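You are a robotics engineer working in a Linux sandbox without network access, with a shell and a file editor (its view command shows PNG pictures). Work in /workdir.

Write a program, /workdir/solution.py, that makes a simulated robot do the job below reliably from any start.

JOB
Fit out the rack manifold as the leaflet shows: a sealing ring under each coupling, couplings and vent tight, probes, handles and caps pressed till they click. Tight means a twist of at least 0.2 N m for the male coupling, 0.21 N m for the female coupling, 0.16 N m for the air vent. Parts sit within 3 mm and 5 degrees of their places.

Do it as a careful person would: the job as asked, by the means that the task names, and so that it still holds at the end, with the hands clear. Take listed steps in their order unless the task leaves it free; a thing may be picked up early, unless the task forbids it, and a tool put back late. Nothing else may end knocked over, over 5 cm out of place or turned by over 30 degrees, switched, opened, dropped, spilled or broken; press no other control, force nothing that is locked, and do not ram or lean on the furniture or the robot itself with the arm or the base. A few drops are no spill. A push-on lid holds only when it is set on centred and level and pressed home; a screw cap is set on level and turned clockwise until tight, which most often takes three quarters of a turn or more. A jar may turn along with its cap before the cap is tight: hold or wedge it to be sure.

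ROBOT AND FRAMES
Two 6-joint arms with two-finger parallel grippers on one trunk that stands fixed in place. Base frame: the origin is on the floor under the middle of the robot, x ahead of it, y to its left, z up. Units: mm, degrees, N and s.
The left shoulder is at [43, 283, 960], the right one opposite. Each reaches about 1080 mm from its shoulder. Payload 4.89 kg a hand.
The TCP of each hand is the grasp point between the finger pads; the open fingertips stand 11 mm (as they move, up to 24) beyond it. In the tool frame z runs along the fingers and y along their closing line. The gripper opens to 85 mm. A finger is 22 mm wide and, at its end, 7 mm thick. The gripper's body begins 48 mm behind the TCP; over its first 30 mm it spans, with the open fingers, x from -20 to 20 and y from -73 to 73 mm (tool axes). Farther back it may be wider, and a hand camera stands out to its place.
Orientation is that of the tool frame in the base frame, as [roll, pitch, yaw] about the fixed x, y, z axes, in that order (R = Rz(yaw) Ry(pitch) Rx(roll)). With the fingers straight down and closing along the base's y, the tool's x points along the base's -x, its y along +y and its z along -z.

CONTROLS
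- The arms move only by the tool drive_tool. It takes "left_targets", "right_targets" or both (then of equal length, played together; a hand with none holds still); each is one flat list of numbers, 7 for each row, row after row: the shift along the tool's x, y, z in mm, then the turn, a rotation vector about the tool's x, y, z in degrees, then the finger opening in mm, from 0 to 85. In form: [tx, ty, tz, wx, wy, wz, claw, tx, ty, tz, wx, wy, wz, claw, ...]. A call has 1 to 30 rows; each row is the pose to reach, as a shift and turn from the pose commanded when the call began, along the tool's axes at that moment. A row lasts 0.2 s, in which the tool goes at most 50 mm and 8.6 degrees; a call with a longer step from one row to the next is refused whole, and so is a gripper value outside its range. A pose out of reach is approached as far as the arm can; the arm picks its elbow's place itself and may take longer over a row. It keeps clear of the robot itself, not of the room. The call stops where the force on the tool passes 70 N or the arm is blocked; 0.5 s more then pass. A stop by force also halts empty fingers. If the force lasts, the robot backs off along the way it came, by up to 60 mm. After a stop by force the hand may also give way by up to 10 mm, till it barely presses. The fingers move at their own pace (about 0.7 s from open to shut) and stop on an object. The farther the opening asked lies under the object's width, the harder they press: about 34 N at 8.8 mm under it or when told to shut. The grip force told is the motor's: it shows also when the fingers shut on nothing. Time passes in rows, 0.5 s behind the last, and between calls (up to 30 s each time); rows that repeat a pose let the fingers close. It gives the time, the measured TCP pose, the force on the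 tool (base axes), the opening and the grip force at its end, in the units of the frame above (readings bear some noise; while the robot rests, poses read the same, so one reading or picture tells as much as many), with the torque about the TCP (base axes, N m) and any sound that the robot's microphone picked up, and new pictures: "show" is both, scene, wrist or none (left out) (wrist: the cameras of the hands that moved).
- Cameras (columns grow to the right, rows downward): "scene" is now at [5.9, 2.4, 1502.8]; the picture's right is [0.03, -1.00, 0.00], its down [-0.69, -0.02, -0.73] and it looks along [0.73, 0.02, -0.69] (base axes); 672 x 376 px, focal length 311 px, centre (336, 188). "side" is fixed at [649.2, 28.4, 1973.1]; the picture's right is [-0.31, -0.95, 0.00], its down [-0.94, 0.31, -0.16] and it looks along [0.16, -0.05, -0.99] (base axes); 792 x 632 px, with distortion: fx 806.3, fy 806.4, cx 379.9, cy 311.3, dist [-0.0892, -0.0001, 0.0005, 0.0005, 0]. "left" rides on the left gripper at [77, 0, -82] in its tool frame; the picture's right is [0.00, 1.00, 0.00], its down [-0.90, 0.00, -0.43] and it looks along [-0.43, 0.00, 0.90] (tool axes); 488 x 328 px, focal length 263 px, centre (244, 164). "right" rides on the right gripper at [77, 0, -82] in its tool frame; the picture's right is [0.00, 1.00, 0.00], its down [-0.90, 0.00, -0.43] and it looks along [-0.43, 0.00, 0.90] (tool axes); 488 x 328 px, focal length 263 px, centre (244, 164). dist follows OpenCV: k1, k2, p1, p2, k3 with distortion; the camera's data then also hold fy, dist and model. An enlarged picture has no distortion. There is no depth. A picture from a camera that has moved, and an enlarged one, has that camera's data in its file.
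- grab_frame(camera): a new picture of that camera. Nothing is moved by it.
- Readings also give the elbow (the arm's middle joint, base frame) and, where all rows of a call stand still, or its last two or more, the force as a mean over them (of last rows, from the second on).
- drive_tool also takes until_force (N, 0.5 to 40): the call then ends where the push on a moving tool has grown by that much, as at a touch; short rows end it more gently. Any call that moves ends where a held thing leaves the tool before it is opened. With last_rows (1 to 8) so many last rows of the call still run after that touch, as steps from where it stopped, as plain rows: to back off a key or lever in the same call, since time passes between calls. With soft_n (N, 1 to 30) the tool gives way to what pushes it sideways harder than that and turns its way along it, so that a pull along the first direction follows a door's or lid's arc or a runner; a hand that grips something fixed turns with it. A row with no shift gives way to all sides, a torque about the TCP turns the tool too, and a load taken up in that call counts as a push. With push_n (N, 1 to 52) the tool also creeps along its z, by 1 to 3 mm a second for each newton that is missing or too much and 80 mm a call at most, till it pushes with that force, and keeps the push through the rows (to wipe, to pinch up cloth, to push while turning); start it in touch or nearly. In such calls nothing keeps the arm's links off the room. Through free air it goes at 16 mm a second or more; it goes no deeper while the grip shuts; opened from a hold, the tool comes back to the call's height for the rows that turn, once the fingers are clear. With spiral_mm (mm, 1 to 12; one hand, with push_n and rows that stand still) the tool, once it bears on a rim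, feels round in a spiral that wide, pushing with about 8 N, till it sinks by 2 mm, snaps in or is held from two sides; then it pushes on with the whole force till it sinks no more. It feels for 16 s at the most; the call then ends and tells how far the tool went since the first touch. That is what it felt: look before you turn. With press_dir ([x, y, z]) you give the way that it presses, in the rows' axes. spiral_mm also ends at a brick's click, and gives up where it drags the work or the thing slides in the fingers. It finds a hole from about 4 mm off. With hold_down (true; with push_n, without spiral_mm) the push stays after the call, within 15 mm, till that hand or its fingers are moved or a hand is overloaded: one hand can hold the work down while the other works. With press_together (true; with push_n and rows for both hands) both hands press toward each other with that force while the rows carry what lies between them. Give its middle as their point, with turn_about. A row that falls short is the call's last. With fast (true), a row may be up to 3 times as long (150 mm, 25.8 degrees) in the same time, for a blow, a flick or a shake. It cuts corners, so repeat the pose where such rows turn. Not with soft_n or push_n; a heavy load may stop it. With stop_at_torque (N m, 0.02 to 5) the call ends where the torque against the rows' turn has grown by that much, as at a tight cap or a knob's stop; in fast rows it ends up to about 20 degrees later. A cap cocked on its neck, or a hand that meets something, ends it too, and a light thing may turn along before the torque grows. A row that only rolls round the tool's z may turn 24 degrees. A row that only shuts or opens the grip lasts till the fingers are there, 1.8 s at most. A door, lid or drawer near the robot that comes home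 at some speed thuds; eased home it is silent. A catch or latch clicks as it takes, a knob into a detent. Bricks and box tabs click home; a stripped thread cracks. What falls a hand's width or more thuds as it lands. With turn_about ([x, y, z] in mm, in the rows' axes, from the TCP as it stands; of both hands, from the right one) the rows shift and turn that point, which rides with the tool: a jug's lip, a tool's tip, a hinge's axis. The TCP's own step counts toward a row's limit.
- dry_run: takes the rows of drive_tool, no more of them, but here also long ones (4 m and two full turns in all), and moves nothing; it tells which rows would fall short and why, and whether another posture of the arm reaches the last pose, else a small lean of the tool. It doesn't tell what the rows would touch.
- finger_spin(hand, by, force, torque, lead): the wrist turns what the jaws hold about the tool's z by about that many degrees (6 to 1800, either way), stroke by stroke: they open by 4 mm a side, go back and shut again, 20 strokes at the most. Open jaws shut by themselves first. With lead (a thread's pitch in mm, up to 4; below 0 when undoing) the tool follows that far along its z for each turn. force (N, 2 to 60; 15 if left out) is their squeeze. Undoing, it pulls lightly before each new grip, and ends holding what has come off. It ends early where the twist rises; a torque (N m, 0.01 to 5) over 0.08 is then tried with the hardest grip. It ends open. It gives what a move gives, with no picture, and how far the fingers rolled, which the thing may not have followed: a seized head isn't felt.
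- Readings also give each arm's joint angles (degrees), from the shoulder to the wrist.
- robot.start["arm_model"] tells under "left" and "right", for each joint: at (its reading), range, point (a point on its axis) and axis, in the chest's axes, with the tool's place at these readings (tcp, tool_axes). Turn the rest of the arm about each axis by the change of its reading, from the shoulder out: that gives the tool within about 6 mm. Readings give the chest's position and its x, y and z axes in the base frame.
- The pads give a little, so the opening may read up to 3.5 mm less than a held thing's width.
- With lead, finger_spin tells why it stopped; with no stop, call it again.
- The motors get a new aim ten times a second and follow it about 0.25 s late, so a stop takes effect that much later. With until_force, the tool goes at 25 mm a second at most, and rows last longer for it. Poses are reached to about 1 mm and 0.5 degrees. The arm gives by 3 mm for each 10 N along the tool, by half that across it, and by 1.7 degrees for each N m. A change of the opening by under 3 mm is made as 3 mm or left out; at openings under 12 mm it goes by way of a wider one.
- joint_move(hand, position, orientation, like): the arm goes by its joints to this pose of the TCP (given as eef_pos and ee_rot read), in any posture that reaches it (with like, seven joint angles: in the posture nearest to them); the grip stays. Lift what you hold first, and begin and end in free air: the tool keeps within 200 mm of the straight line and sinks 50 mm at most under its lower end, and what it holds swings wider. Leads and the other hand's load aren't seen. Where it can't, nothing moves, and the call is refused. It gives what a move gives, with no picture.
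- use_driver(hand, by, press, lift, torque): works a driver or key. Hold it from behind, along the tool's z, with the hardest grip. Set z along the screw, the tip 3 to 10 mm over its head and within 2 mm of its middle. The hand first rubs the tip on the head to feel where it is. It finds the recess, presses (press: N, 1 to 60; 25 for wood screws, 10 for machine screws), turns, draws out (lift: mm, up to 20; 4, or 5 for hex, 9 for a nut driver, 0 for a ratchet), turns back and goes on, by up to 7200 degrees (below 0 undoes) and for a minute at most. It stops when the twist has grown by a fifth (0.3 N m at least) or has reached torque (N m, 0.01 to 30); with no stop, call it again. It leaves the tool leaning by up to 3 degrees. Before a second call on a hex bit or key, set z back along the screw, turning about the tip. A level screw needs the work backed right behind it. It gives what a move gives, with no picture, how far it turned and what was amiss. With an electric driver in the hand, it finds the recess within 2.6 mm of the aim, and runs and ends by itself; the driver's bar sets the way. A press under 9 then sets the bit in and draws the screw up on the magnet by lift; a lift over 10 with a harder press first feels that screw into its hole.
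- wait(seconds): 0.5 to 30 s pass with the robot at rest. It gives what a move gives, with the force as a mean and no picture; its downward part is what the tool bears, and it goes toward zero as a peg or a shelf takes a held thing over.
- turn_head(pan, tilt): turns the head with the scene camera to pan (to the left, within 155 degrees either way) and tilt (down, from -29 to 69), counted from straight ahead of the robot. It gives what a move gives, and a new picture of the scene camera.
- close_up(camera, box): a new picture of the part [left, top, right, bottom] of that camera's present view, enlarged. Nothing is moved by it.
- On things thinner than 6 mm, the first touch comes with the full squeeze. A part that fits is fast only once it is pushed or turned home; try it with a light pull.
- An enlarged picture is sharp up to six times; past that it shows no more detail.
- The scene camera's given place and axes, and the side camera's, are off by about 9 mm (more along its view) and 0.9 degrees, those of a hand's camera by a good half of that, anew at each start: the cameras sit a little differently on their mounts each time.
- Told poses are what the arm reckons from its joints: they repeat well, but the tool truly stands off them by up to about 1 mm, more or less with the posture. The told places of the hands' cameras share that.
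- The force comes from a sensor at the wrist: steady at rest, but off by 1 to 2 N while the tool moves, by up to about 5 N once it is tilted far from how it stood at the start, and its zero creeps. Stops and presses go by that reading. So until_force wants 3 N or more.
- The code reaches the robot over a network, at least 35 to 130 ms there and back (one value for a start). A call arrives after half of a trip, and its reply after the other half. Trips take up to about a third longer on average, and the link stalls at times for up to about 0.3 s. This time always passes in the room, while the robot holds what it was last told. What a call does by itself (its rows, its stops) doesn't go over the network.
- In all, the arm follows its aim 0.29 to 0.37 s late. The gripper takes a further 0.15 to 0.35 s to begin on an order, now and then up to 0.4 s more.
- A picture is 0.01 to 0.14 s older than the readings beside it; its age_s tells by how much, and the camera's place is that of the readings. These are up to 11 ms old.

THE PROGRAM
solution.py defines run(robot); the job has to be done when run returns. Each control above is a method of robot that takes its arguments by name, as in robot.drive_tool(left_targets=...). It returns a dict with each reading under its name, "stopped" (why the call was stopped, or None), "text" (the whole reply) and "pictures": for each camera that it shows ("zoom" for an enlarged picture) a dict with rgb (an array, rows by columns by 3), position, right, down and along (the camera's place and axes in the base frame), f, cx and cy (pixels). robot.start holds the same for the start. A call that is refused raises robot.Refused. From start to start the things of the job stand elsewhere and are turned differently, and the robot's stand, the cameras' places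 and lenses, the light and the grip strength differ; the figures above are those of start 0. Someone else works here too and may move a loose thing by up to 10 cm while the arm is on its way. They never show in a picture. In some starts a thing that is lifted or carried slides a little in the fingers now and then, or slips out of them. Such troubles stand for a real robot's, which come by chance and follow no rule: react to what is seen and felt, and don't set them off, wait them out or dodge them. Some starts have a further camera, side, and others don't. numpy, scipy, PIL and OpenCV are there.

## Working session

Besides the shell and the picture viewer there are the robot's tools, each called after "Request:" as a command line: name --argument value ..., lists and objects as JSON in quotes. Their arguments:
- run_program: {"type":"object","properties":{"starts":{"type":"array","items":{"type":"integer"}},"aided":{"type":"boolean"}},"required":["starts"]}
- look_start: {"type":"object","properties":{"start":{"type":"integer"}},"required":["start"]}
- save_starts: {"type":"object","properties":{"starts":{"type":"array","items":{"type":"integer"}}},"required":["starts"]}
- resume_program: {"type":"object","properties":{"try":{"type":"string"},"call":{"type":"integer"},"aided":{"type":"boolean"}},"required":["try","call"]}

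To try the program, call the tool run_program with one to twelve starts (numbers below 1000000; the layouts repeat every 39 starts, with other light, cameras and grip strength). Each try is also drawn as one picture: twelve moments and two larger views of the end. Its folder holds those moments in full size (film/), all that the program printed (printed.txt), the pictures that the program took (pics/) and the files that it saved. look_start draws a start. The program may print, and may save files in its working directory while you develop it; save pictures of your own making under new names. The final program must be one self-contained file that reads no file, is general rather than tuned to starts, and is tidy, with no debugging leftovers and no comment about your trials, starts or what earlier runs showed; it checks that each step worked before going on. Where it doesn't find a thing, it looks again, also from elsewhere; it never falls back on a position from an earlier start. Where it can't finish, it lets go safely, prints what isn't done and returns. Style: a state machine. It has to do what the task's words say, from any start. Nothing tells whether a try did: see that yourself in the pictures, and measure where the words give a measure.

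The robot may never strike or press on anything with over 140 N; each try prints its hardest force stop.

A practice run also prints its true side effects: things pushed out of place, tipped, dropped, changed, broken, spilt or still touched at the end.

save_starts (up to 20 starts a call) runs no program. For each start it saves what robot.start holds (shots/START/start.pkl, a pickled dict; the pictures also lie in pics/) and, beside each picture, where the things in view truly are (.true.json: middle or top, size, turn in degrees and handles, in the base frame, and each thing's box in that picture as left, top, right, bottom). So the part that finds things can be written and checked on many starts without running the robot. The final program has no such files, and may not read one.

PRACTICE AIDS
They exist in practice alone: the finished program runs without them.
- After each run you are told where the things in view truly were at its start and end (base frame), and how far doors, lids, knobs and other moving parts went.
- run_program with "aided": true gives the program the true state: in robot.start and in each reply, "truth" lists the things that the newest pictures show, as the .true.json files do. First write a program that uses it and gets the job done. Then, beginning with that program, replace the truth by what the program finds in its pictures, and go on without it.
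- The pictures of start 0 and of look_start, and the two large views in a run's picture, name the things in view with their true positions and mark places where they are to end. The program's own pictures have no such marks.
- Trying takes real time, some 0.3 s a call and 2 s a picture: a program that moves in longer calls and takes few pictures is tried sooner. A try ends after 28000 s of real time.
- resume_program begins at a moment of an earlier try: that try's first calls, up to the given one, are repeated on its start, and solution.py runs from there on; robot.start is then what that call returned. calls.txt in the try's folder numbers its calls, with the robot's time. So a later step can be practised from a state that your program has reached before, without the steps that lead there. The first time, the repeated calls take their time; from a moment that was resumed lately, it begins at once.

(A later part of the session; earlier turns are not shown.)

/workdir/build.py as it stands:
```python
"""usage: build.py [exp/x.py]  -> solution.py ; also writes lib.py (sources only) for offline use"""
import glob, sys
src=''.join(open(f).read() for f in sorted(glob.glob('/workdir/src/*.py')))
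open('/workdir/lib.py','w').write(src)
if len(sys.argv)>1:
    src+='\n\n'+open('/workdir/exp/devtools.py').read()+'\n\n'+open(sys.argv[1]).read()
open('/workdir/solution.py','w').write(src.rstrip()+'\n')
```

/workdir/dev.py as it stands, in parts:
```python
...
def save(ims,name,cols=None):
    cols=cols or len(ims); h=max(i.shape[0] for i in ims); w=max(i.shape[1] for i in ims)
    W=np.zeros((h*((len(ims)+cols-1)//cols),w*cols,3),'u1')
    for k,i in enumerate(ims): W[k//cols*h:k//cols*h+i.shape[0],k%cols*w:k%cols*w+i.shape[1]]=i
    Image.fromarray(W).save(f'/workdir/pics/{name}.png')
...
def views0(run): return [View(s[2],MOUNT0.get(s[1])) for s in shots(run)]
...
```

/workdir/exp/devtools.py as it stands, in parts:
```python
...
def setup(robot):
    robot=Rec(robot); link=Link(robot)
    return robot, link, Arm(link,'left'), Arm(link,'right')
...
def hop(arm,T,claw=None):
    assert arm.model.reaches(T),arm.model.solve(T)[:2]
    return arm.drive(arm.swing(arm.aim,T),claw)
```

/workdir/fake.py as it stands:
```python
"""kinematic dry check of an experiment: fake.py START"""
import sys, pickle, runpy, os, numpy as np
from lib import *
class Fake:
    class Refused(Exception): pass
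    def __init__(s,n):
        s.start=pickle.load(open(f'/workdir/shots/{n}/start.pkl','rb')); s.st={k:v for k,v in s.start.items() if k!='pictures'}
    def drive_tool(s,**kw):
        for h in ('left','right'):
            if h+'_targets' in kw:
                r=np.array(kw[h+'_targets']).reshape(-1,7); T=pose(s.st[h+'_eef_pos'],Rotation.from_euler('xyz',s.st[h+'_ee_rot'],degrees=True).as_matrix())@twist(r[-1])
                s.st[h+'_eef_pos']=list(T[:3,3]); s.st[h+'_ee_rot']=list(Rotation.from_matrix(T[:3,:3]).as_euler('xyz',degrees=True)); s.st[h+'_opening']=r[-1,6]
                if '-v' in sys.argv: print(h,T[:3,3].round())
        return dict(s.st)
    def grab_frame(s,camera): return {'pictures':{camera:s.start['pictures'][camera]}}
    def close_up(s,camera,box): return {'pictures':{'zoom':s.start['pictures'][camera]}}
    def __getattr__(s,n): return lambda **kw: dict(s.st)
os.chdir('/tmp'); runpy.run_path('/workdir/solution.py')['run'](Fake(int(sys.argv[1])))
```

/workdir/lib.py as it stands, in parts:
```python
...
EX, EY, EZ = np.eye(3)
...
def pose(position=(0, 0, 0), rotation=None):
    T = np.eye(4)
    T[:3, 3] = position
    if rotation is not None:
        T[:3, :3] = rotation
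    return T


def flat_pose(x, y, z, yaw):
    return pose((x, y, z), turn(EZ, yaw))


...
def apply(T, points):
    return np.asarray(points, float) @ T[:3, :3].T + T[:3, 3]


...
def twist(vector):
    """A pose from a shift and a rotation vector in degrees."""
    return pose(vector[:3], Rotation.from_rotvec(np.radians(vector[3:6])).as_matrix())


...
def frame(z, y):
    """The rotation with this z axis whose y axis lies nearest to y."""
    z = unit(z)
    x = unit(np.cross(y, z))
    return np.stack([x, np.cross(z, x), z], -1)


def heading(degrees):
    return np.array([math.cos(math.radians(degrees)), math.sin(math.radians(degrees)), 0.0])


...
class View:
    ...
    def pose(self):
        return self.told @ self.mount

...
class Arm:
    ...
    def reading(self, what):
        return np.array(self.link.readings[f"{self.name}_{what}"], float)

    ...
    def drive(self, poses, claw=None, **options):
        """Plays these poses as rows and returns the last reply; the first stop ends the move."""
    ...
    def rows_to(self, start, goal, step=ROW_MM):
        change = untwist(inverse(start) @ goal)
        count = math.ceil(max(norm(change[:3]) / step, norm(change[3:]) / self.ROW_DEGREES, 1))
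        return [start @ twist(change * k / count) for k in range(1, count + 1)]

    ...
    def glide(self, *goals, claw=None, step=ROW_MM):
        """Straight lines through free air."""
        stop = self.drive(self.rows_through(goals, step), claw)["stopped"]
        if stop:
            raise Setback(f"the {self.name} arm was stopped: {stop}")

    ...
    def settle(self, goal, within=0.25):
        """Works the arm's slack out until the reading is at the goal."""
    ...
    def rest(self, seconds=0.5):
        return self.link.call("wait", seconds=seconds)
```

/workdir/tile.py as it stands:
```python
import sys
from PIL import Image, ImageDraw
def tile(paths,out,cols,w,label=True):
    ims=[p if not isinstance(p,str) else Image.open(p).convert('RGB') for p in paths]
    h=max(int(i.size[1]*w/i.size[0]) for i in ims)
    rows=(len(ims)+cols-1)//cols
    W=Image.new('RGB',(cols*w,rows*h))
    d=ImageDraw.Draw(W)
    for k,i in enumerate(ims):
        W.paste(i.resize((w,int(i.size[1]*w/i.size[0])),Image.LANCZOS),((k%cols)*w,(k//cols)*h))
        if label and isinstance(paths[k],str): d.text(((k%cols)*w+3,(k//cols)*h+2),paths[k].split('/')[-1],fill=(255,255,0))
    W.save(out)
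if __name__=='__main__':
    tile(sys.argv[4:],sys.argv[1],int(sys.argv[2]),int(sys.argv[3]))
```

View /workdir/start0/pics/000_scene.png

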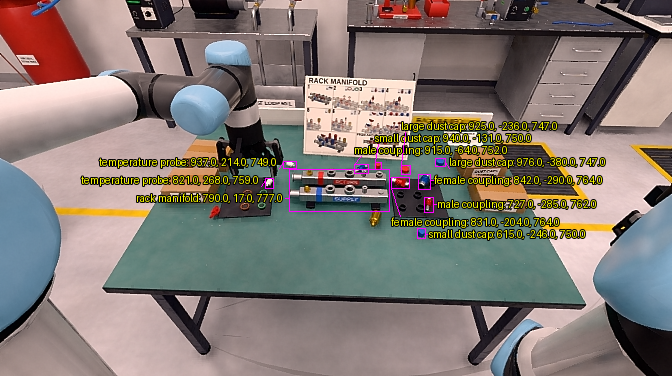

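View /workdir/pics/lay0.png

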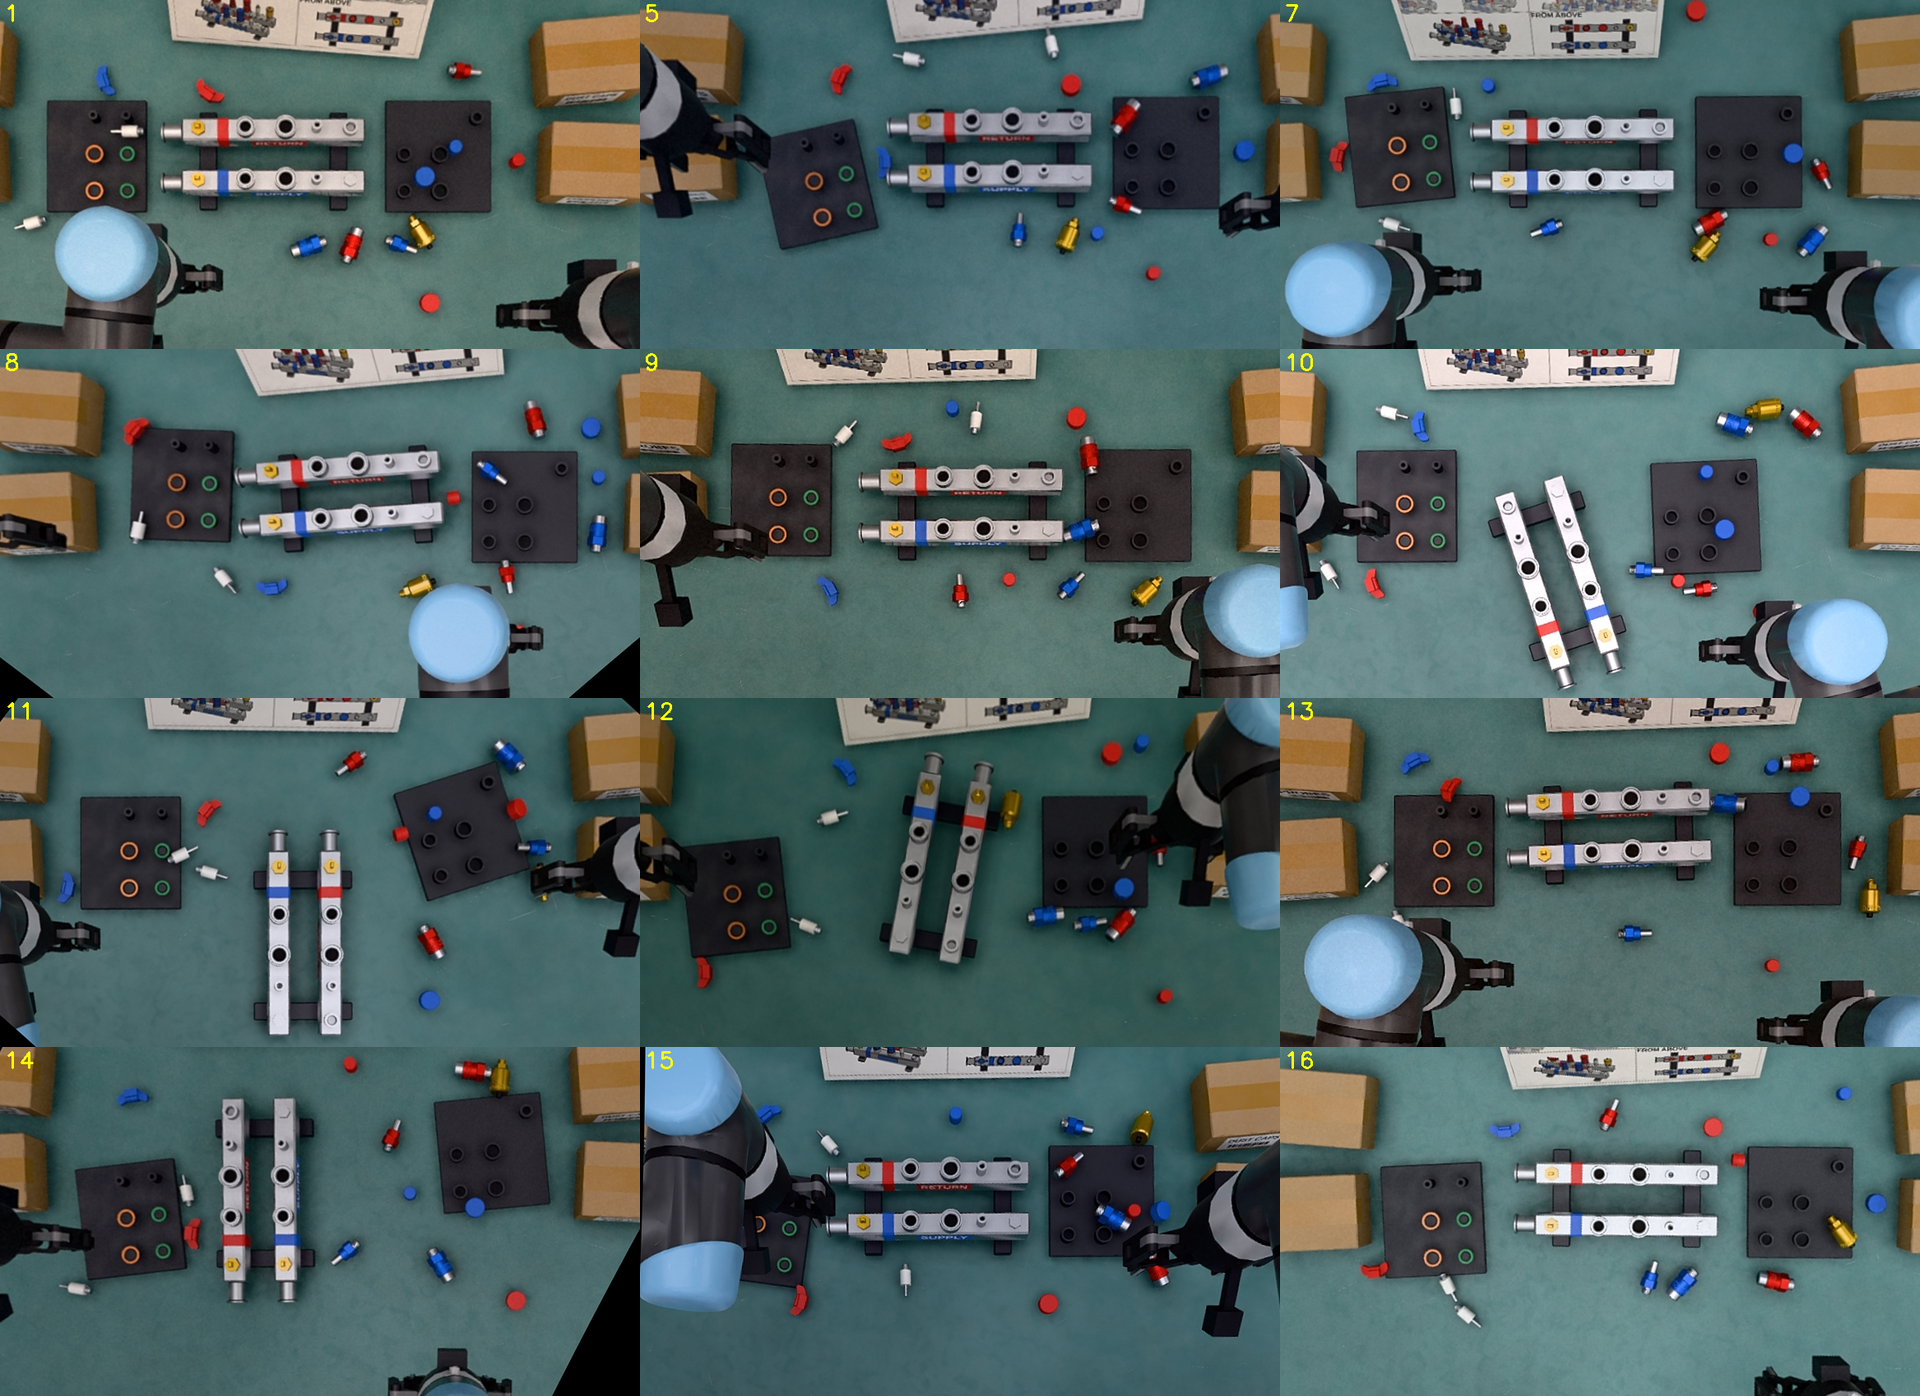

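```bash
cd /workdir && cat t2.py && cat exp/e2.py && ls pics runs/008_start0 && python3 -c "
import json
for t in json.load(open('shots/0/pics/000_scene.true.json')) if False else []: print(t)
" ; ls shots/0 shots/0/pics; cat shots/0/pics/*scene*.true.json | head -c 3000
```

```text
from dev import *
S=shots('runs/008_start0')
idx=list(range(0,20))+list(range(32,42)); V=[View(S[i][2]) for i in idx]
hand=[0 if S[i][1]=='right' else 1 for i in idx]
keys=[tuple(S[i][2]['position']) for i in idx]; uk=sorted(set(keys),key=keys.index); pid=[uk.index(k) for k in keys]
def chan(v,name):
    c=v.rgb.astype('f4'); r,g,b=c[...,0],c[...,1],c[...,2]
    return {'dark':-c.mean(2),'light':c.mean(2),'red':r-g,'blue':b-r,'any':c/1.7}[name]/255
CH=[{n:chan(v,n) for n in ('dark','light','red','blue','any')} for v in V]
# params: port x (4), bar y, then (r,z) for circles, band x0,x1,z
par=dict(xm=-26.6,xf=38.3,xw=87.8,xv=142.6,y=42.2,b0=-73,b1=-54.9,bz=50.2,
 m0r=8.9,m0z=61.7,m1r=9.7,m1z=62.5,m2r=13.8,m2z=64.5,m3r=15.4,m3z=64.5,
 f0r=11.05,f0z=61.7,f1r=11.9,f1z=62.5,f2r=16.1,f2z=64.5,f3r=17.7,f3z=64.5,w1r=4.65,w1z=72,w3r=8,w3z=72,v1r=7.85,v1z=62,v3r=12,v3z=62,fr=0,fl=0,k1=0)
K=list(par); n0=len(K)
x0=np.r_[list(par.values()),[-5.5,-1.2,-5,0,-.3,-.34],[-.6,.3,-11.5,-.73,-.0,-.09],[790.2,18.8,740,-90.1],np.zeros(6*len(uk))]
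a=np.linspace(0,2*np.pi,32,endpoint=False); U=np.stack([np.cos(a),np.sin(a),0*a],1)
def geo(x):
    p=dict(zip(K,x)); G=[]
    for s in (1,-1):
        for c in ('m0','f0','m1','m2','m3','f1','f2','f3','w1','w3','v1','v3'):
            if c[0]=='v' and s<0: continue
            G.append((np.array([p['x'+c[0]],s*p['y'],p[c+'z']])+U*p[c+'r'],U,'dark' if c[1]=='0' else 'any',c))
        for b,d in (('b0',-1),('b1',1)):
            G.append((np.stack([np.full(12,p[b]),s*p['y']+np.linspace(-12,12,12),np.full(12,p['bz'])],1),np.tile([d,0,0.],(12,1)),'red' if s>0 else 'blue',b))
    return G
F0=[v.f for v in V]
def setm(x):
    for i,v in enumerate(V): v.f=F0[i]*(1+x[K.index('fr')+hand[i]]/100)
    for i,v in enumerate(V): v.mount=twist(x[n0+16+6*pid[i]:][:6])@twist(x[n0+6*hand[i]:][:6])
    return flat_pose(*x[n0+12:n0+16])
x=x0.copy()
sched=[(1,0),(1,0),(.7,1),(.7,1),(.7,1),(.7,1),(.7,1),(.7,1),(.7,1),(.7,1),(.6,1),(.6,1),(.5,1),(.6,1),(.5,1),(.4,1),(.3,1)]
for it,(reach,fine) in enumerate(sched):
    M=setm(x); obs=[]; SH={}
    if fine:
      for i in range(10,18):
        v=V[i]; P=np.vstack([v.project(apply(M,g[0])) for g in geo(x) if g[3][0]=='mfwv'[(i-10)//2] and g[3][1] in ('23' if i<14 else '13') and v.shows(apply(M,g[0])).mean()>0.6])
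        L=cv2.GaussianBlur(CH[i]['light'],(0,0),1.2); G=np.minimum(np.hypot(cv2.Sobel(L,5,1,0),cv2.Sobel(L,5,0,1)),0.3); G=cv2.GaussianBlur(G,(0,0),1.5)
        d=np.mgrid[-8:9,-40:20].reshape(2,-1).T; SH[i]=d[sample(G,P[None]+d[:,None]).sum(1).argmax()]
      print({i:tuple(s.tolist()) for i,s in SH.items()})
    for i,v in enumerate(V):
        for g,(P,N,ch,c) in enumerate(geo(x)):
            W=apply(M,P); sc=v.scale(W[0]); steep=unit(v.eye-W[0])[2]
            if not fine and (ch=='any' or steep<(0.9 if ch=='dark' else 0.3)): continue
            if fine and ((ch=='any' and sc<(5 if c not in ('w1','v1') else 2.2)) or (ch=='dark' and (steep<0.93 or sc<2))): continue
            p=v.project(W); t=unit(v.project(W+np.cross(EZ,N)@M[:3,:3].T*0.1)-p); n=np.stack([t[:,1],-t[:,0]],1)
            n*=np.sign(((v.project(W+N@M[:3,:3].T*0.1)-p)*n).sum(1))[:,None]
            if fine and ch=='any' and 10<=i<18 and it<12:
                if c[0]!='mfwv'[(i-10)//2] or not v.shows(W).mean()>0.6: continue
                p=p+SH[i]
            if fine and ch=='any' and not 10<=i<18 and it<12: continue
            if c in('m1','f1') and i%2 and 10<=i<18: continue
            off,st=find_edges(CH[i][ch],p,n,max(reach*sc,1.5))
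            ok=v.shows(W,4)&(st>0.06)
            if ok.any(): obs.append((i,g,ok,p+n*off[:,None],n,c,sc))
    def res(x,sep=False):
        M=setm(x); G=geo(x); PP=[inverse(v.pose)@M for v in V]
        r=[]
        for i,g,ok,e,n,c,sc in obs:
            q=apply(PP[i],G[g][0]); r.append((((q[:,:2]/q[:,2:]*V[i].f+V[i].centre-e)*n).sum(1))[ok]/max(1,sc/4))
        if sep: return r
        return np.concatenate(r+[(x[n0+16:].reshape(-1,6)/[.3,.3,.3,.05,.05,.05]).ravel()*(10 if it<3 else 1),(x[:n0]-x0[:n0])*np.where(np.arange(n0)>=n0-3,0.05,(30 if it<2 else 0.05)),[(x[K.index('w1z')]-72)*100,(x[K.index('v1z')]-x[K.index('bz')]-11.8)*100*(it<13),x[n0-3]*100,x[n0-2]*100,(x[K.index('m0z')]-57.6)*100*0]])
    for _ in range(3):
        r=res(x); w=1/np.sqrt(1+(r/(0.3*max(1,reach*2)))**2); w[len(np.concatenate(res(x,True))):]=1
        J=np.stack([(res(x+1e-3*e)-r)/1e-3 for e in np.eye(len(x))],1) if _==0 else J
        x=x-np.linalg.lstsq(J*w[:,None],r*w,rcond=None)[0]
    r=np.concatenate(res(x,True)); print(it,len(r),np.median(abs(r)).round(3),x[n0:n0+16])
print({k:round(float(v),2) for k,v in zip(K,x)}); print(x[n0+16:].reshape(-1,6).std(0))
pickle.dump(x[n0:n0+16],open('pics/cal8.pkl','wb'))
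M=setm(x); ims=[]
for i in (10,11,12,13):
    v=V[i]; im=v.rgb.copy()
    for P,N,ch,c in geo(x):
        for p in v.project(apply(M,P)): cv2.circle(im,tuple(int(round(t)) for t in p),1,(0,255,0),-1)
    ims.append(im)
save(ims,'m1',4)
def run(robot):
    robot,link,L,R=setup(robot)
    hop(L,pose((400,600,1000),frame(-EZ,EY)))
    M=flat_pose(790,17,740,-90)
    # calibration views with translation and height changes
    for tgt,dist,yaw,row in (((790,0,800),300,0,-0.3),((790,0,800),170,90,-0.1),((790,0,800),220,-70,-0.3),((760,40,800),170,160,0),((780,-60,800),170,0,0.0)):
        hop(R,look_pose(R,tgt,dist,yaw,0,row)); R.camera.picture(); R.camera.close_up(np.array([790,10,804.]),125)
    # ports from above and aslant
    for x,y,z in ((-27,-40,64),(35,-40,64),(83,-40,72),(133,40,62),(-101,-40,66)):
        p=apply(M,[x,y,z])
        hop(R,look_pose(R,p,150,0,0,-0.45)); R.camera.close_up(p,42)
        hop(R,look_pose(R,p,170,0,-28,0.1)); R.camera.close_up(p,42)
    hop(R,pose((640,-200,950),frame(-EZ,EY)))
    for p in ((727,-285,762),(831,-204,764),(655,-82,755),(615,-246,750),(925,-236,747)):
        p=np.array(p,float)
        hop(R,look_pose(R,p,200,0,0,-0.45)); R.camera.close_up(p,80)
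        hop(R,look_pose(R,p,200,90,-10,0)); R.camera.close_up(p,80)
    p=np.array([770,-255,750.])
    for yaw in (0,90): hop(R,look_pose(R,p,260,yaw,0,-0.3)); R.camera.close_up(p,210)
    hop(R,pose((400,-600,1000),frame(-EZ,EY)))
    for tgt,dist,yaw,row in (((790,20,800),300,0,-0.3),((790,20,800),170,-90,-0.1),((790,20,800),220,70,-0.3),((760,0,800),170,-160,0),((780,60,800),170,0,0.0)):
        hop(L,look_pose(L,tgt,dist,yaw,0,row)); L.camera.picture(); L.camera.close_up(np.array([790,10,804.]),125)
    for p in ((937,214,749),(940,299,747),(680,440,750),(701,271,761),(695,326,761)):
        p=np.array(p,float)
        hop(L,look_pose(L,p,200,0,0,-0.3 if p[0]>900 else -0.45)); L.camera.close_up(p,80)
        hop(L,look_pose(L,p,200,-60 if p[0]>900 else 0,-10 if p[0]>900 else -25,0)); L.camera.close_up(p,80)
    p=np.array([750,330,750.])
    for yaw in (0,-90): hop(L,look_pose(L,p,260,yaw,0,-0.3)); L.camera.close_up(p,210)
    for p,yaw in (((800,520,800),0),((800,520,800),70),((1080,30,830),-20)):
        hop(L,look_pose(L,p,380,yaw,-10 if p[0]>1000 else 0,0)); L.camera.picture()
    hop(L,pose((400,600,1000),frame(-EZ,EY)))
    Camera(link,'scene').picture()
    print('done',robot._n)
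pics:
cal7.pkl
cal8.pkl
lay0.png
lay1.png
lay2.png
m1.png
m2.png

runs/008_start0:
calls.txt
film
film.png
log.pkl
pics
printed.txt
solution.py
shots/0:
pics
start.pkl

shots/0/pics:
000_left.json
000_left.png
000_left.true.json
000_right.json
000_right.png
000_right.true.json
000_scene.json
000_scene.png
000_scene.true.json
000_side.json
000_side.png
000_side.true.json
{"time_s": 0.0, "things": [{"name": "rack manifold", "centre": [790.0, 17.0, 777.0], "size": [334.0, 165.0, 74.0], "yaw": -90.0, "tilt": 0, "foot_top_z": [740.0, 814.0], "box": [289, 169, 389, 211]}, {"name": "small sealing ring", "centre": [701.0, 271.0, 761.0], "size": [24.0, 24.0, 3.0], "yaw": -84.0, "tilt": 0, "foot_top_z": [760.0, 763.0]}, {"name": "large sealing ring", "centre": [695.0, 326.0, 761.0], "size": [29.0, 29.0, 3.0], "yaw": -84.0, "tilt": 0, "foot_top_z": [760.0, 763.0]}, {"name": "small sealing ring", "centre": [763.0, 278.0, 761.0], "size": [24.0, 24.0, 3.0], "yaw": -84.0, "tilt": 0, "foot_top_z": [760.0, 763.0]}, {"name": "large sealing ring", "centre": [756.0, 333.0, 761.0], "size": [29.0, 29.0, 3.0], "yaw": -84.0, "tilt": 0, "foot_top_z": [760.0, 763.0]}, {"name": "male coupling", "centre": [915.0, -64.0, 752.0], "size": [24.0, 28.0, 57.0], "yaw": 124.0, "tilt": 94, "foot_top_z": [738.0, 766.0], "box": [354, 164, 368, 173]}, {"name": "small dust cap", "centre": [615.0, -246.0, 750.0], "size": [21.0, 21.0, 20.0], "yaw": 22.0, "tilt": 0, "foot_top_z": [740.0, 760.0], "box": [417, 228, 425, 238]}, {"name": "female coupling", "centre": [842.0, -290.0, 764.0], "size": [28.0, 32.0, 61.0], "yaw": -27.0, "tilt": 90, "foot_top_z": [750.0, 778.0], "box": [418, 174, 430, 189]}, {"name": "large dust cap", "centre": [976.0, -380.0, 747.0], "size": [32.0, 32.0, 15.0], "yaw": 54.0, "tilt": 0, "foot_top_z":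 [740.0, 755.0], "box": [435, 158, 445, 166]}, {"name": "temperature probe", "centre": [937.0, 214.0, 749.0], "size": [18.0, 18.0, 55.0], "yaw": -119.0, "tilt": 90, "foot_top_z": [740.0, 758.0], "box": [283, 161, 296, 168]}, {"name": "valve handle", "centre": [940.0, 299.0, 747.0], "size": [50.0, 15.0, 23.0], "yaw": -136.0, "tilt": 90, "foot_top_z": [740.0, 755.0]}, {"name": "male coupling", "centre": [727.0, -285.0, 762.0], "size": [24.0, 28.0, 57.0], "yaw": 163.0, "tilt": 94, "foot_top_z": [748.0, 776.0], "box": [424, 197, 433, 212]}, {"name": "small dust cap", "centre": [940.0, -131.0, 750.0], "size": [21.0, 21.0, 20.0], "yaw": 136.0, "tilt": 0, "foot_top_z": [740.0, 760.0], "box": [375, 162, 381, 169]}, {"name": "female coupling", "centre": [831.0, -204.0, 764.0], "size": [28.0, 32.0, 61.0], "yaw": -111.0, "tilt": 90, "foot_top_z": [750.0, 778.0], "box": [391, 177, 409, 188]}, {"name": "large dust cap", "centre": [925.0, -236.0, 747.0], "size": [32.0, 32.0, 15.0], "yaw": -154.0, "tilt": 0, "foot_top_z": [740.0, 755.0], "box": [401, 165, 410, 174]}, {"name": "temperature probe", "centre": [821.0, 268.0, 759.0], "size": [18.0, 18.0, 55.0], "yaw": 171.0, "tilt": 90, "foot_top_z": [750.0, 768.0], "box": [265, 178, 273, 188]}]}
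```

```bash
cd /workdir && python3 -c "
from dev import *
V=views0('runs/008_start0')
save([V[i].rgb for i in (48,49,50,51,11,13,15,19,45,47,21,23)],'m1',4)
"
```

```text
(no output)
```

View /workdir/pics/m1.png

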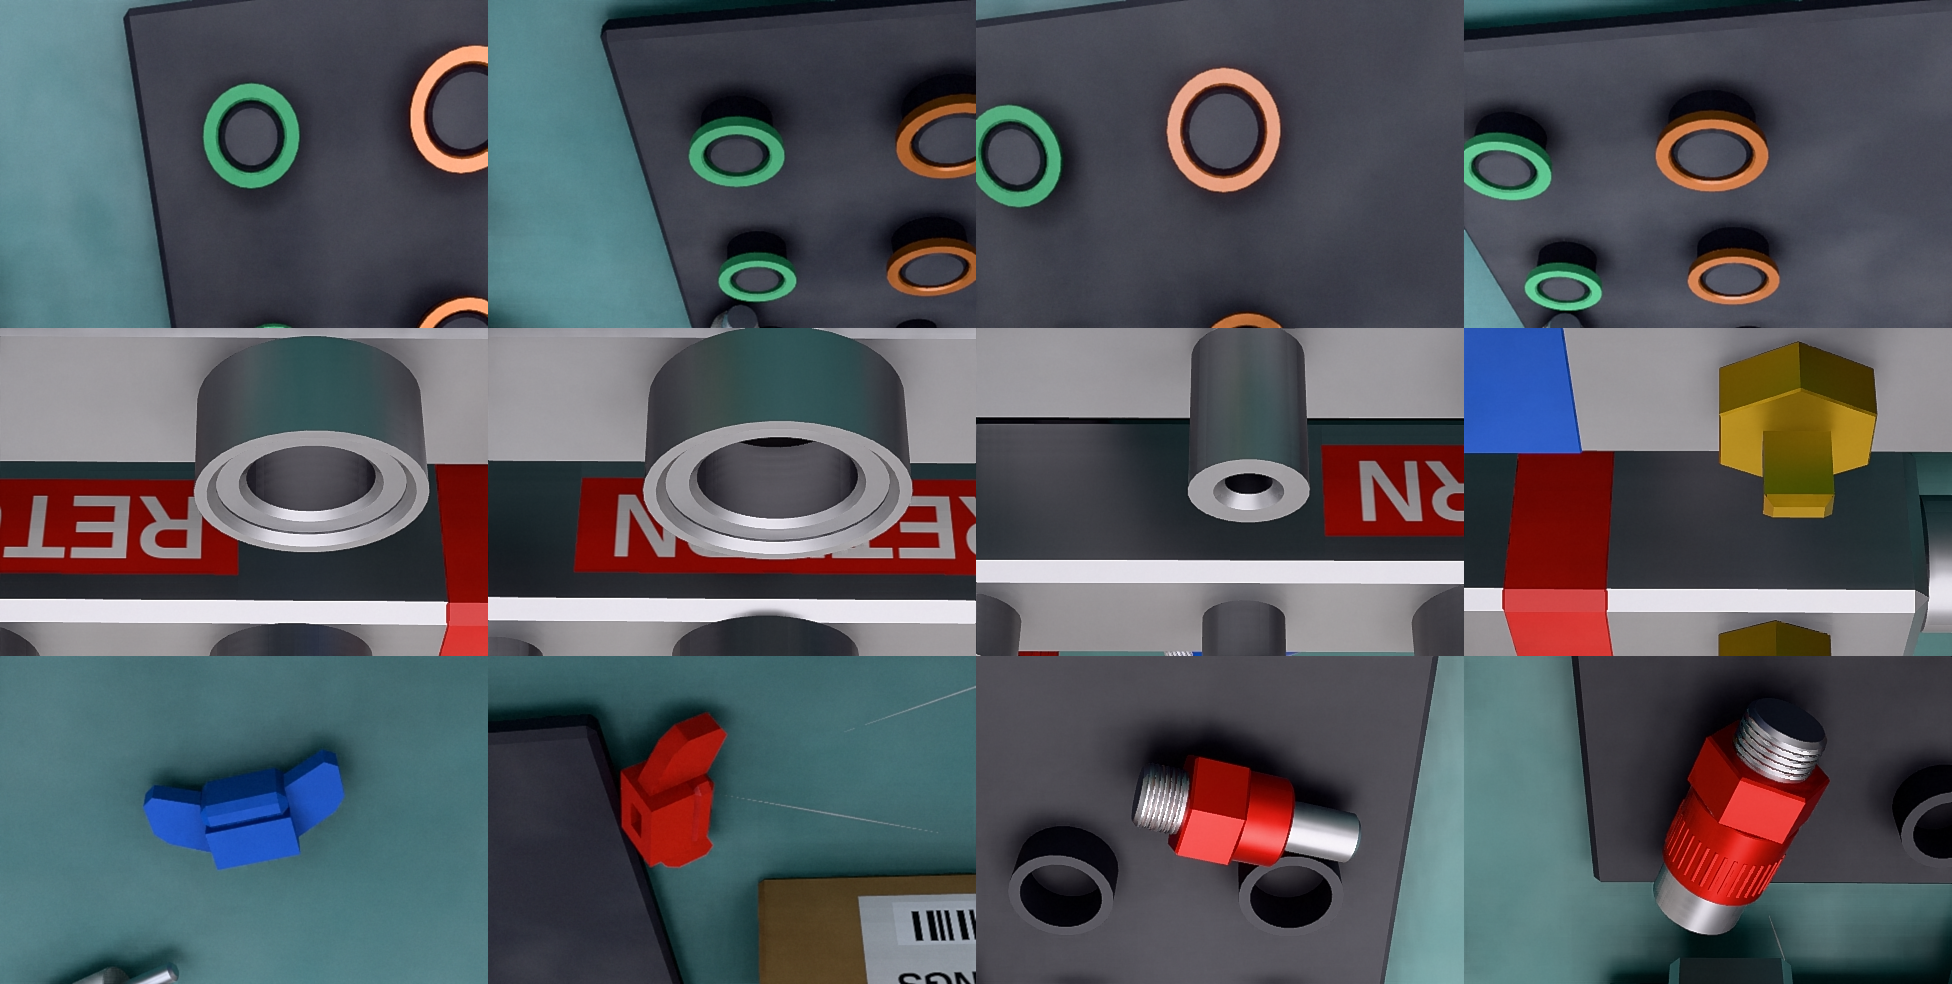

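```bash
cd /workdir && cat >> exp/devtools.py <<'EOF'
def tip_z(w): return -32.7+math.sqrt(57**2-(w/2-5.5)**2)
def down(p,yaw=0): return pose(p,frame(-EZ,heading(yaw+90)))
def say(tag,r,arm):
    print(tag,'| n',arm.link.robot._n,'t',r.get('clock'),'stop',r.get('stopped'),'pos',arm.pose[:3,3],'F',arm.force,'tq',arm.reading('wrist_torque'),'open',arm.opening,'grip',arm.reading('finger_force'),
          {k:v for k,v in r.items() if not k.startswith(('left_','right_','chest','head','clock','stopped','text','pictures','truth'))})
def truth(r,name): return [(t['name'],t['centre'],t['yaw'],t['tilt']) for t in r.get('truth',[]) if name in t['name']]
M0=flat_pose(790.27,18.85,740,-90.04)
def mounts(L,R):
    R.camera.mount=twist([-5.98,.16,-7.89,.04,-.24,-.33]); L.camera.mount=twist([-.61,2.3,-15.32,-.72,-.05,-.13])
EOF
cat > exp/e3.py <<'EOF'
def run(robot):
    robot,link,L,R=setup(robot); mounts(L,R)
    hop(R,down((400,-600,1000)))
    jobs=[((701,271),24.4,(-26.6,-42.2),1.5),((763,278),24.4,(-26.6,42.2),3),((695,326),29,(38.35,-42.2),5),((756,333),29,(38.35,42.2),9)]
    for (x,y),d,(mx,my),sq in jobs:
        tz=tip_z(d-sq)
        hop(L,down((x,y,830)),d+10)
        L.settle(down((x,y,790+0)))
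        L.settle(down((x,y,760.7+tz)))
        L.camera.close_up(np.array([x,y,762.]),50)
        r=L.drive([L.aim]*2,d-sq); say('grip',r,L)
        L.camera.close_up(np.array([x,y,762.]),50)
        L.glide(down((x,y,800+tz)),step=10); r=L.rest(); say('lifted',r,L)
        L.camera.close_up(apply(L.pose,[0,0,tz]),50)
        p=apply(M0,[mx,my,66.6])
        L.glide(down((x,y,850+tz)),down(p+[0,0,30+tz]))
        L.settle(down(p+[0,0,6+tz]))
        L.camera.close_up(p,50)
        r=L.drive(L.rows_to(L.aim,down(p+[0,0,-3+tz]),1),until_force=4); say('touch',r,L)
        L.camera.close_up(p,50)
        r=L.drive([L.aim]*2,d+6); say('open',r,L)
        L.glide(down(p+[0,0,60+tz]))
        L.camera.close_up(p,50)
    print(r['text'])
EOF
python3 build.py exp/e3.py && python3 fake.py 0 2>&1 | tail -3
```

```text
chest position: [0.0, -0.2, 960.0]
chest axes: [[1.0, 0.0, 0.0], [0.0, 1.0, 0.0], [0.0, 0.0, 1.0]]
head pan, tilt: [1.5, 43.3]
```

Request:
run_program --starts '[0]' --aided true

```text
start 0: the program ran to its end; ended at 132 s after 126 calls; force stops 0; side effects: none; picture: runs/009_start0/film.png
truly, at the start (base frame, mm): rack manifold middle [790.0, 17.0, 777.0], turned -90.0 degrees; small sealing ring middle [701.0, 271.0, 761.0], turned -84.0 degrees; large sealing ring middle [695.0, 326.0, 761.0], turned -84.0 degrees; small sealing ring middle [763.0, 278.0, 761.0], turned -84.0 degrees; large sealing ring middle [756.0, 333.0, 761.0], turned -84.0 degrees; male coupling middle [915.0, -64.0, 752.0], turned 124.0 degrees; small dust cap middle [615.0, -246.0, 750.0], turned 22.0 degrees; female coupling middle [842.0, -290.0, 764.0], turned -27.0 degrees; large dust cap middle [976.0, -380.0, 747.0], turned 54.0 degrees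; temperature probe middle [937.0, 214.0, 749.0], turned -119.0 degrees; valve handle middle [940.0, 299.0, 747.0], turned -136.0 degrees; male coupling middle [727.0, -285.0, 762.0], turned 163.0 degrees; small dust cap middle [940.0, -131.0, 750.0], turned 136.0 degrees; female coupling middle [831.0, -204.0, 764.0], turned -111.0 degrees; large dust cap middle [925.0, -236.0, 747.0], turned -154.0 degrees; temperature probe middle [821.0, 268.0, 759.0], turned 171.0 degrees
truly, at the end (base frame, mm): rack manifold middle [790.0, 17.0, 777.0], turned -90.0 degrees; small sealing ring middle [748.0, 45.0, 806.0], turned -83.0 degrees; large sealing ring middle [695.0, 324.0, 761.0], turned -84.0 degrees; small sealing ring middle [832.0, 45.0, 806.0], turned -82.0 degrees; large sealing ring middle [759.0, 328.0, 760.0], turned -81.0 degrees; male coupling middle [915.0, -64.0, 752.0], turned 124.0 degrees; small dust cap middle [615.0, -246.0, 750.0], turned 22.0 degrees; female coupling middle [842.0, -290.0, 764.0], turned -27.0 degrees; large dust cap middle [976.0, -380.0, 747.0], turned 54.0 degrees; temperature probe middle [937.0, 214.0, 749.0], turned -119.0 degrees; valve handle middle [940.0, 299.0, 747.0], turned -136.0 degrees; male coupling middle [727.0, -285.0, 762.0], turned 163.0 degrees; small dust cap middle [940.0, -131.0, 750.0], turned 136.0 degrees; female coupling middle [831.0, -204.0, 764.0], turned -111.0 degrees; large dust cap middle [925.0, -236.0, 747.0], turned -154.0 degrees; temperature probe middle [821.0, 269.0, 759.0], turned -101.0 degrees
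24.4 grip 0.0 {"left joints allow a turn about the tool's z of": [170.0, -170.0]}
lifted | n 81 t 83.3 stop None pos [694.5 326.3 824.3] F [-0.9  0.1  0.3] tq [-0.01 -0.13 -0.02] open 24.4 grip 0.1 {}
touch | n 91 t 94.7 stop stopped in row 10 (left hand): the force on the tool changed by as much as was asked; the commanded pose now lies on the row's line, as far along as the tool got pos [748.2 -19.6 830.9] F [-1.2  0.1  1.7] tq [ 0.   -0.17  0.  ] open 24.4 grip 0.0 {"left joints allow a turn about the tool's z of": [190.0, -150.0]}
open | n 93 t 96.4 stop None pos [748.3 -19.6 830.9] F [-1.2  0.   0.9] tq [ 0.02 -0.19  0.01] open 35.1 grip 0.1 {"left joints allow a turn about the tool's z of": [190.0, -150.0]}
grip | n 110 t 115.7 stop stopped in row 2 (left hand): the held thing left the tool; the commanded pose is now the measured one pos [755.6 333.2 784.8] F [-0.6 -0.1  0.2] tq [ 0.03 -0.1   0.  ] open 21.8 grip 0.1 {"left joints allow a turn about the tool's z of": [170.0, -180.0]}
lifted | n 113 t 118.5 stop None pos [755.5 332.9 824.4] F [-0.4 -0.5  0.3] tq [ 0.09 -0.06 -0.01] open 18.9 grip 0.1 {}
touch | n 122 t 129.2 stop stopped in row 10 (left hand): the force on the tool changed by as much as was asked; the commanded pose now lies on the row's line, as far along as the tool got pos [832.5 -19.7 831.2] F [-0.4  0.4  1.7] tq [-0.03 -0.06  0.01] open 18.9 grip 0.1 {"left joints allow a turn about the tool's z of": [190.0, -150.0]}
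open | n 124 t 130.9 stop None pos [832.5 -19.7 831.1] F [-0.5  0.2  1.2] tq [-0.01 -0.09  0.02] open 34.8 grip 0.1 {"left joints allow a turn about the tool's z of": [190.0, -150.0]}
clock: 130.9
left_eef_pos: [832.5, -19.7, 831.1]
left_ee_rot: [179.9, 0.1, 179.9]
left_ft_force: [-0.5, 0.2, 1.2]
left_mean force: [-0.42, 0.3, 1.14]
left_wrist_torque: [-0.01, -0.09, 0.02]
left_opening: 34.8
left_finger_force: 0.1
left_joint angles: [21.0, 66.8, 0.0, 31.2, 98.0, 90.2, 20.9]
left_elbow: [422.1, 272.9, 1126.9]
right_eef_pos: [400.1, -599.8, 999.9]
right_ee_rot: [-180.0, 0.0, 180.0]
right_ft_force: [0.4, -0.1, -0.3]
right_mean force: [0.5, -0.31, 0.01]
right_wrist_torque: [0.01, 0.06, 0.0]
right_opening: 85.1
right_finger_force: 0.0
right_joint angles: [-48.2, -15.0, 0.0, 124.1, 109.2, 90.0, -48.2]
right_elbow: [-8.0, -333.9, 1370.9]
left joints allow a turn about the tool's z of: [190.0, -150.0]
chest position: [0.0, -0.2, 960.0]
chest axes: [[1.0, 0.0, 0.0], [0.0, 1.0, 0.0], [0.0, 0.0, 1.0]]
head pan, tilt: [1.5, 43.3]
```

```bash
cd /workdir && cut -c1-260 runs/009_start0/printed.txt | head -16; python3 -c "
from dev import *
V=views0('runs/009_start0')
save([cv2.resize(v.rgb,None,fx=.65,fy=.65,interpolation=cv2.INTER_AREA) for v in V],'m1',6)
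"
```

```text
grip | n 15 t 15.9 stop None pos [701.  271.3 784.7] F [-0.6  0.1  0.6] tq [-0.02 -0.1   0.01] open 24.1 grip 18.4 {"left joints allow a turn about the tool's z of": [170.0, -170.0]}
lifted | n 18 t 18.7 stop None pos [700.8 271.2 823.9] F [-0.5  0.2  0. ] tq [-0.03 -0.11 -0.01] open 24.1 grip 19.0 {}
touch | n 28 t 29.8 stop stopped in row 9 (left hand): the force on the tool changed by as much as was asked; the commanded pose now lies on the row's line, as far along as the tool got pos [747.6  45.4 830.6] F [-0.1  0.   1.1] tq [ 0.   -0.05  0.01] open 24.
open | n 30 t 31.5 stop None pos [747.8  46.6 830.7] F [ 0.2 -0.4  0.7] tq [0.07 0.01 0.01] open 30.3 grip 0.1 {"left joints allow a turn about the tool's z of": [190.0, -150.0]}
grip | n 47 t 48.5 stop None pos [763.2 277.8 784.4] F [-0.9 -0.6  0.9] tq [ 0.09 -0.14  0.  ] open 24.1 grip 19.1 {"left joints allow a turn about the tool's z of": [170.0, -170.0]}
lifted | n 50 t 51.3 stop None pos [762.8 277.8 824.1] F [-0.7  0.   0.5] tq [ 0.   -0.12 -0.03] open 24.1 grip 18.9 {}
touch | n 59 t 61.5 stop stopped in row 10 (left hand): the force on the tool changed by as much as was asked; the commanded pose now lies on the row's line, as far along as the tool got pos [832.6  45.2 830.8] F [-0.8  0.   1.6] tq [-0.01 -0.12  0.01] open 24
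open | n 61 t 63.1 stop None pos [832.7  45.3 830.8] F [-0.9  0.1  1.1] tq [-0.01 -0.15  0.02] open 30.3 grip 0.1 {"left joints allow a turn about the tool's z of": [190.0, -150.0]}
grip | n 78 t 80.4 stop None pos [694.6 326.4 784.5] F [-0.9  0.4  0.6] tq [-0.04 -0.12  0.  ] open 24.4 grip 0.0 {"left joints allow a turn about the tool's z of": [170.0, -170.0]}
lifted | n 81 t 83.3 stop None pos [694.5 326.3 824.3] F [-0.9  0.1  0.3] tq [-0.01 -0.13 -0.02] open 24.4 grip 0.1 {}
touch | n 91 t 94.7 stop stopped in row 10 (left hand): the force on the tool changed by as much as was asked; the commanded pose now lies on the row's line, as far along as the tool got pos [748.2 -19.6 830.9] F [-1.2  0.1  1.7] tq [ 0.   -0.17  0.  ] open 24
open | n 93 t 96.4 stop None pos [748.3 -19.6 830.9] F [-1.2  0.   0.9] tq [ 0.02 -0.19  0.01] open 35.1 grip 0.1 {"left joints allow a turn about the tool's z of": [190.0, -150.0]}
grip | n 110 t 115.7 stop stopped in row 2 (left hand): the held thing left the tool; the commanded pose is now the measured one pos [755.6 333.2 784.8] F [-0.6 -0.1  0.2] tq [ 0.03 -0.1   0.  ] open 21.8 grip 0.1 {"left joints allow a turn about the tool's z 
lifted | n 113 t 118.5 stop None pos [755.5 332.9 824.4] F [-0.4 -0.5  0.3] tq [ 0.09 -0.06 -0.01] open 18.9 grip 0.1 {}
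touch | n 122 t 129.2 stop stopped in row 10 (left hand): the force on the tool changed by as much as was asked; the commanded pose now lies on the row's line, as far along as the tool got pos [832.5 -19.7 831.2] F [-0.4  0.4  1.7] tq [-0.03 -0.06  0.01] open 
open | n 124 t 130.9 stop None pos [832.5 -19.7 831.1] F [-0.5  0.2  1.2] tq [-0.01 -0.09  0.02] open 34.8 grip 0.1 {"left joints allow a turn about the tool's z of": [190.0, -150.0]}
```

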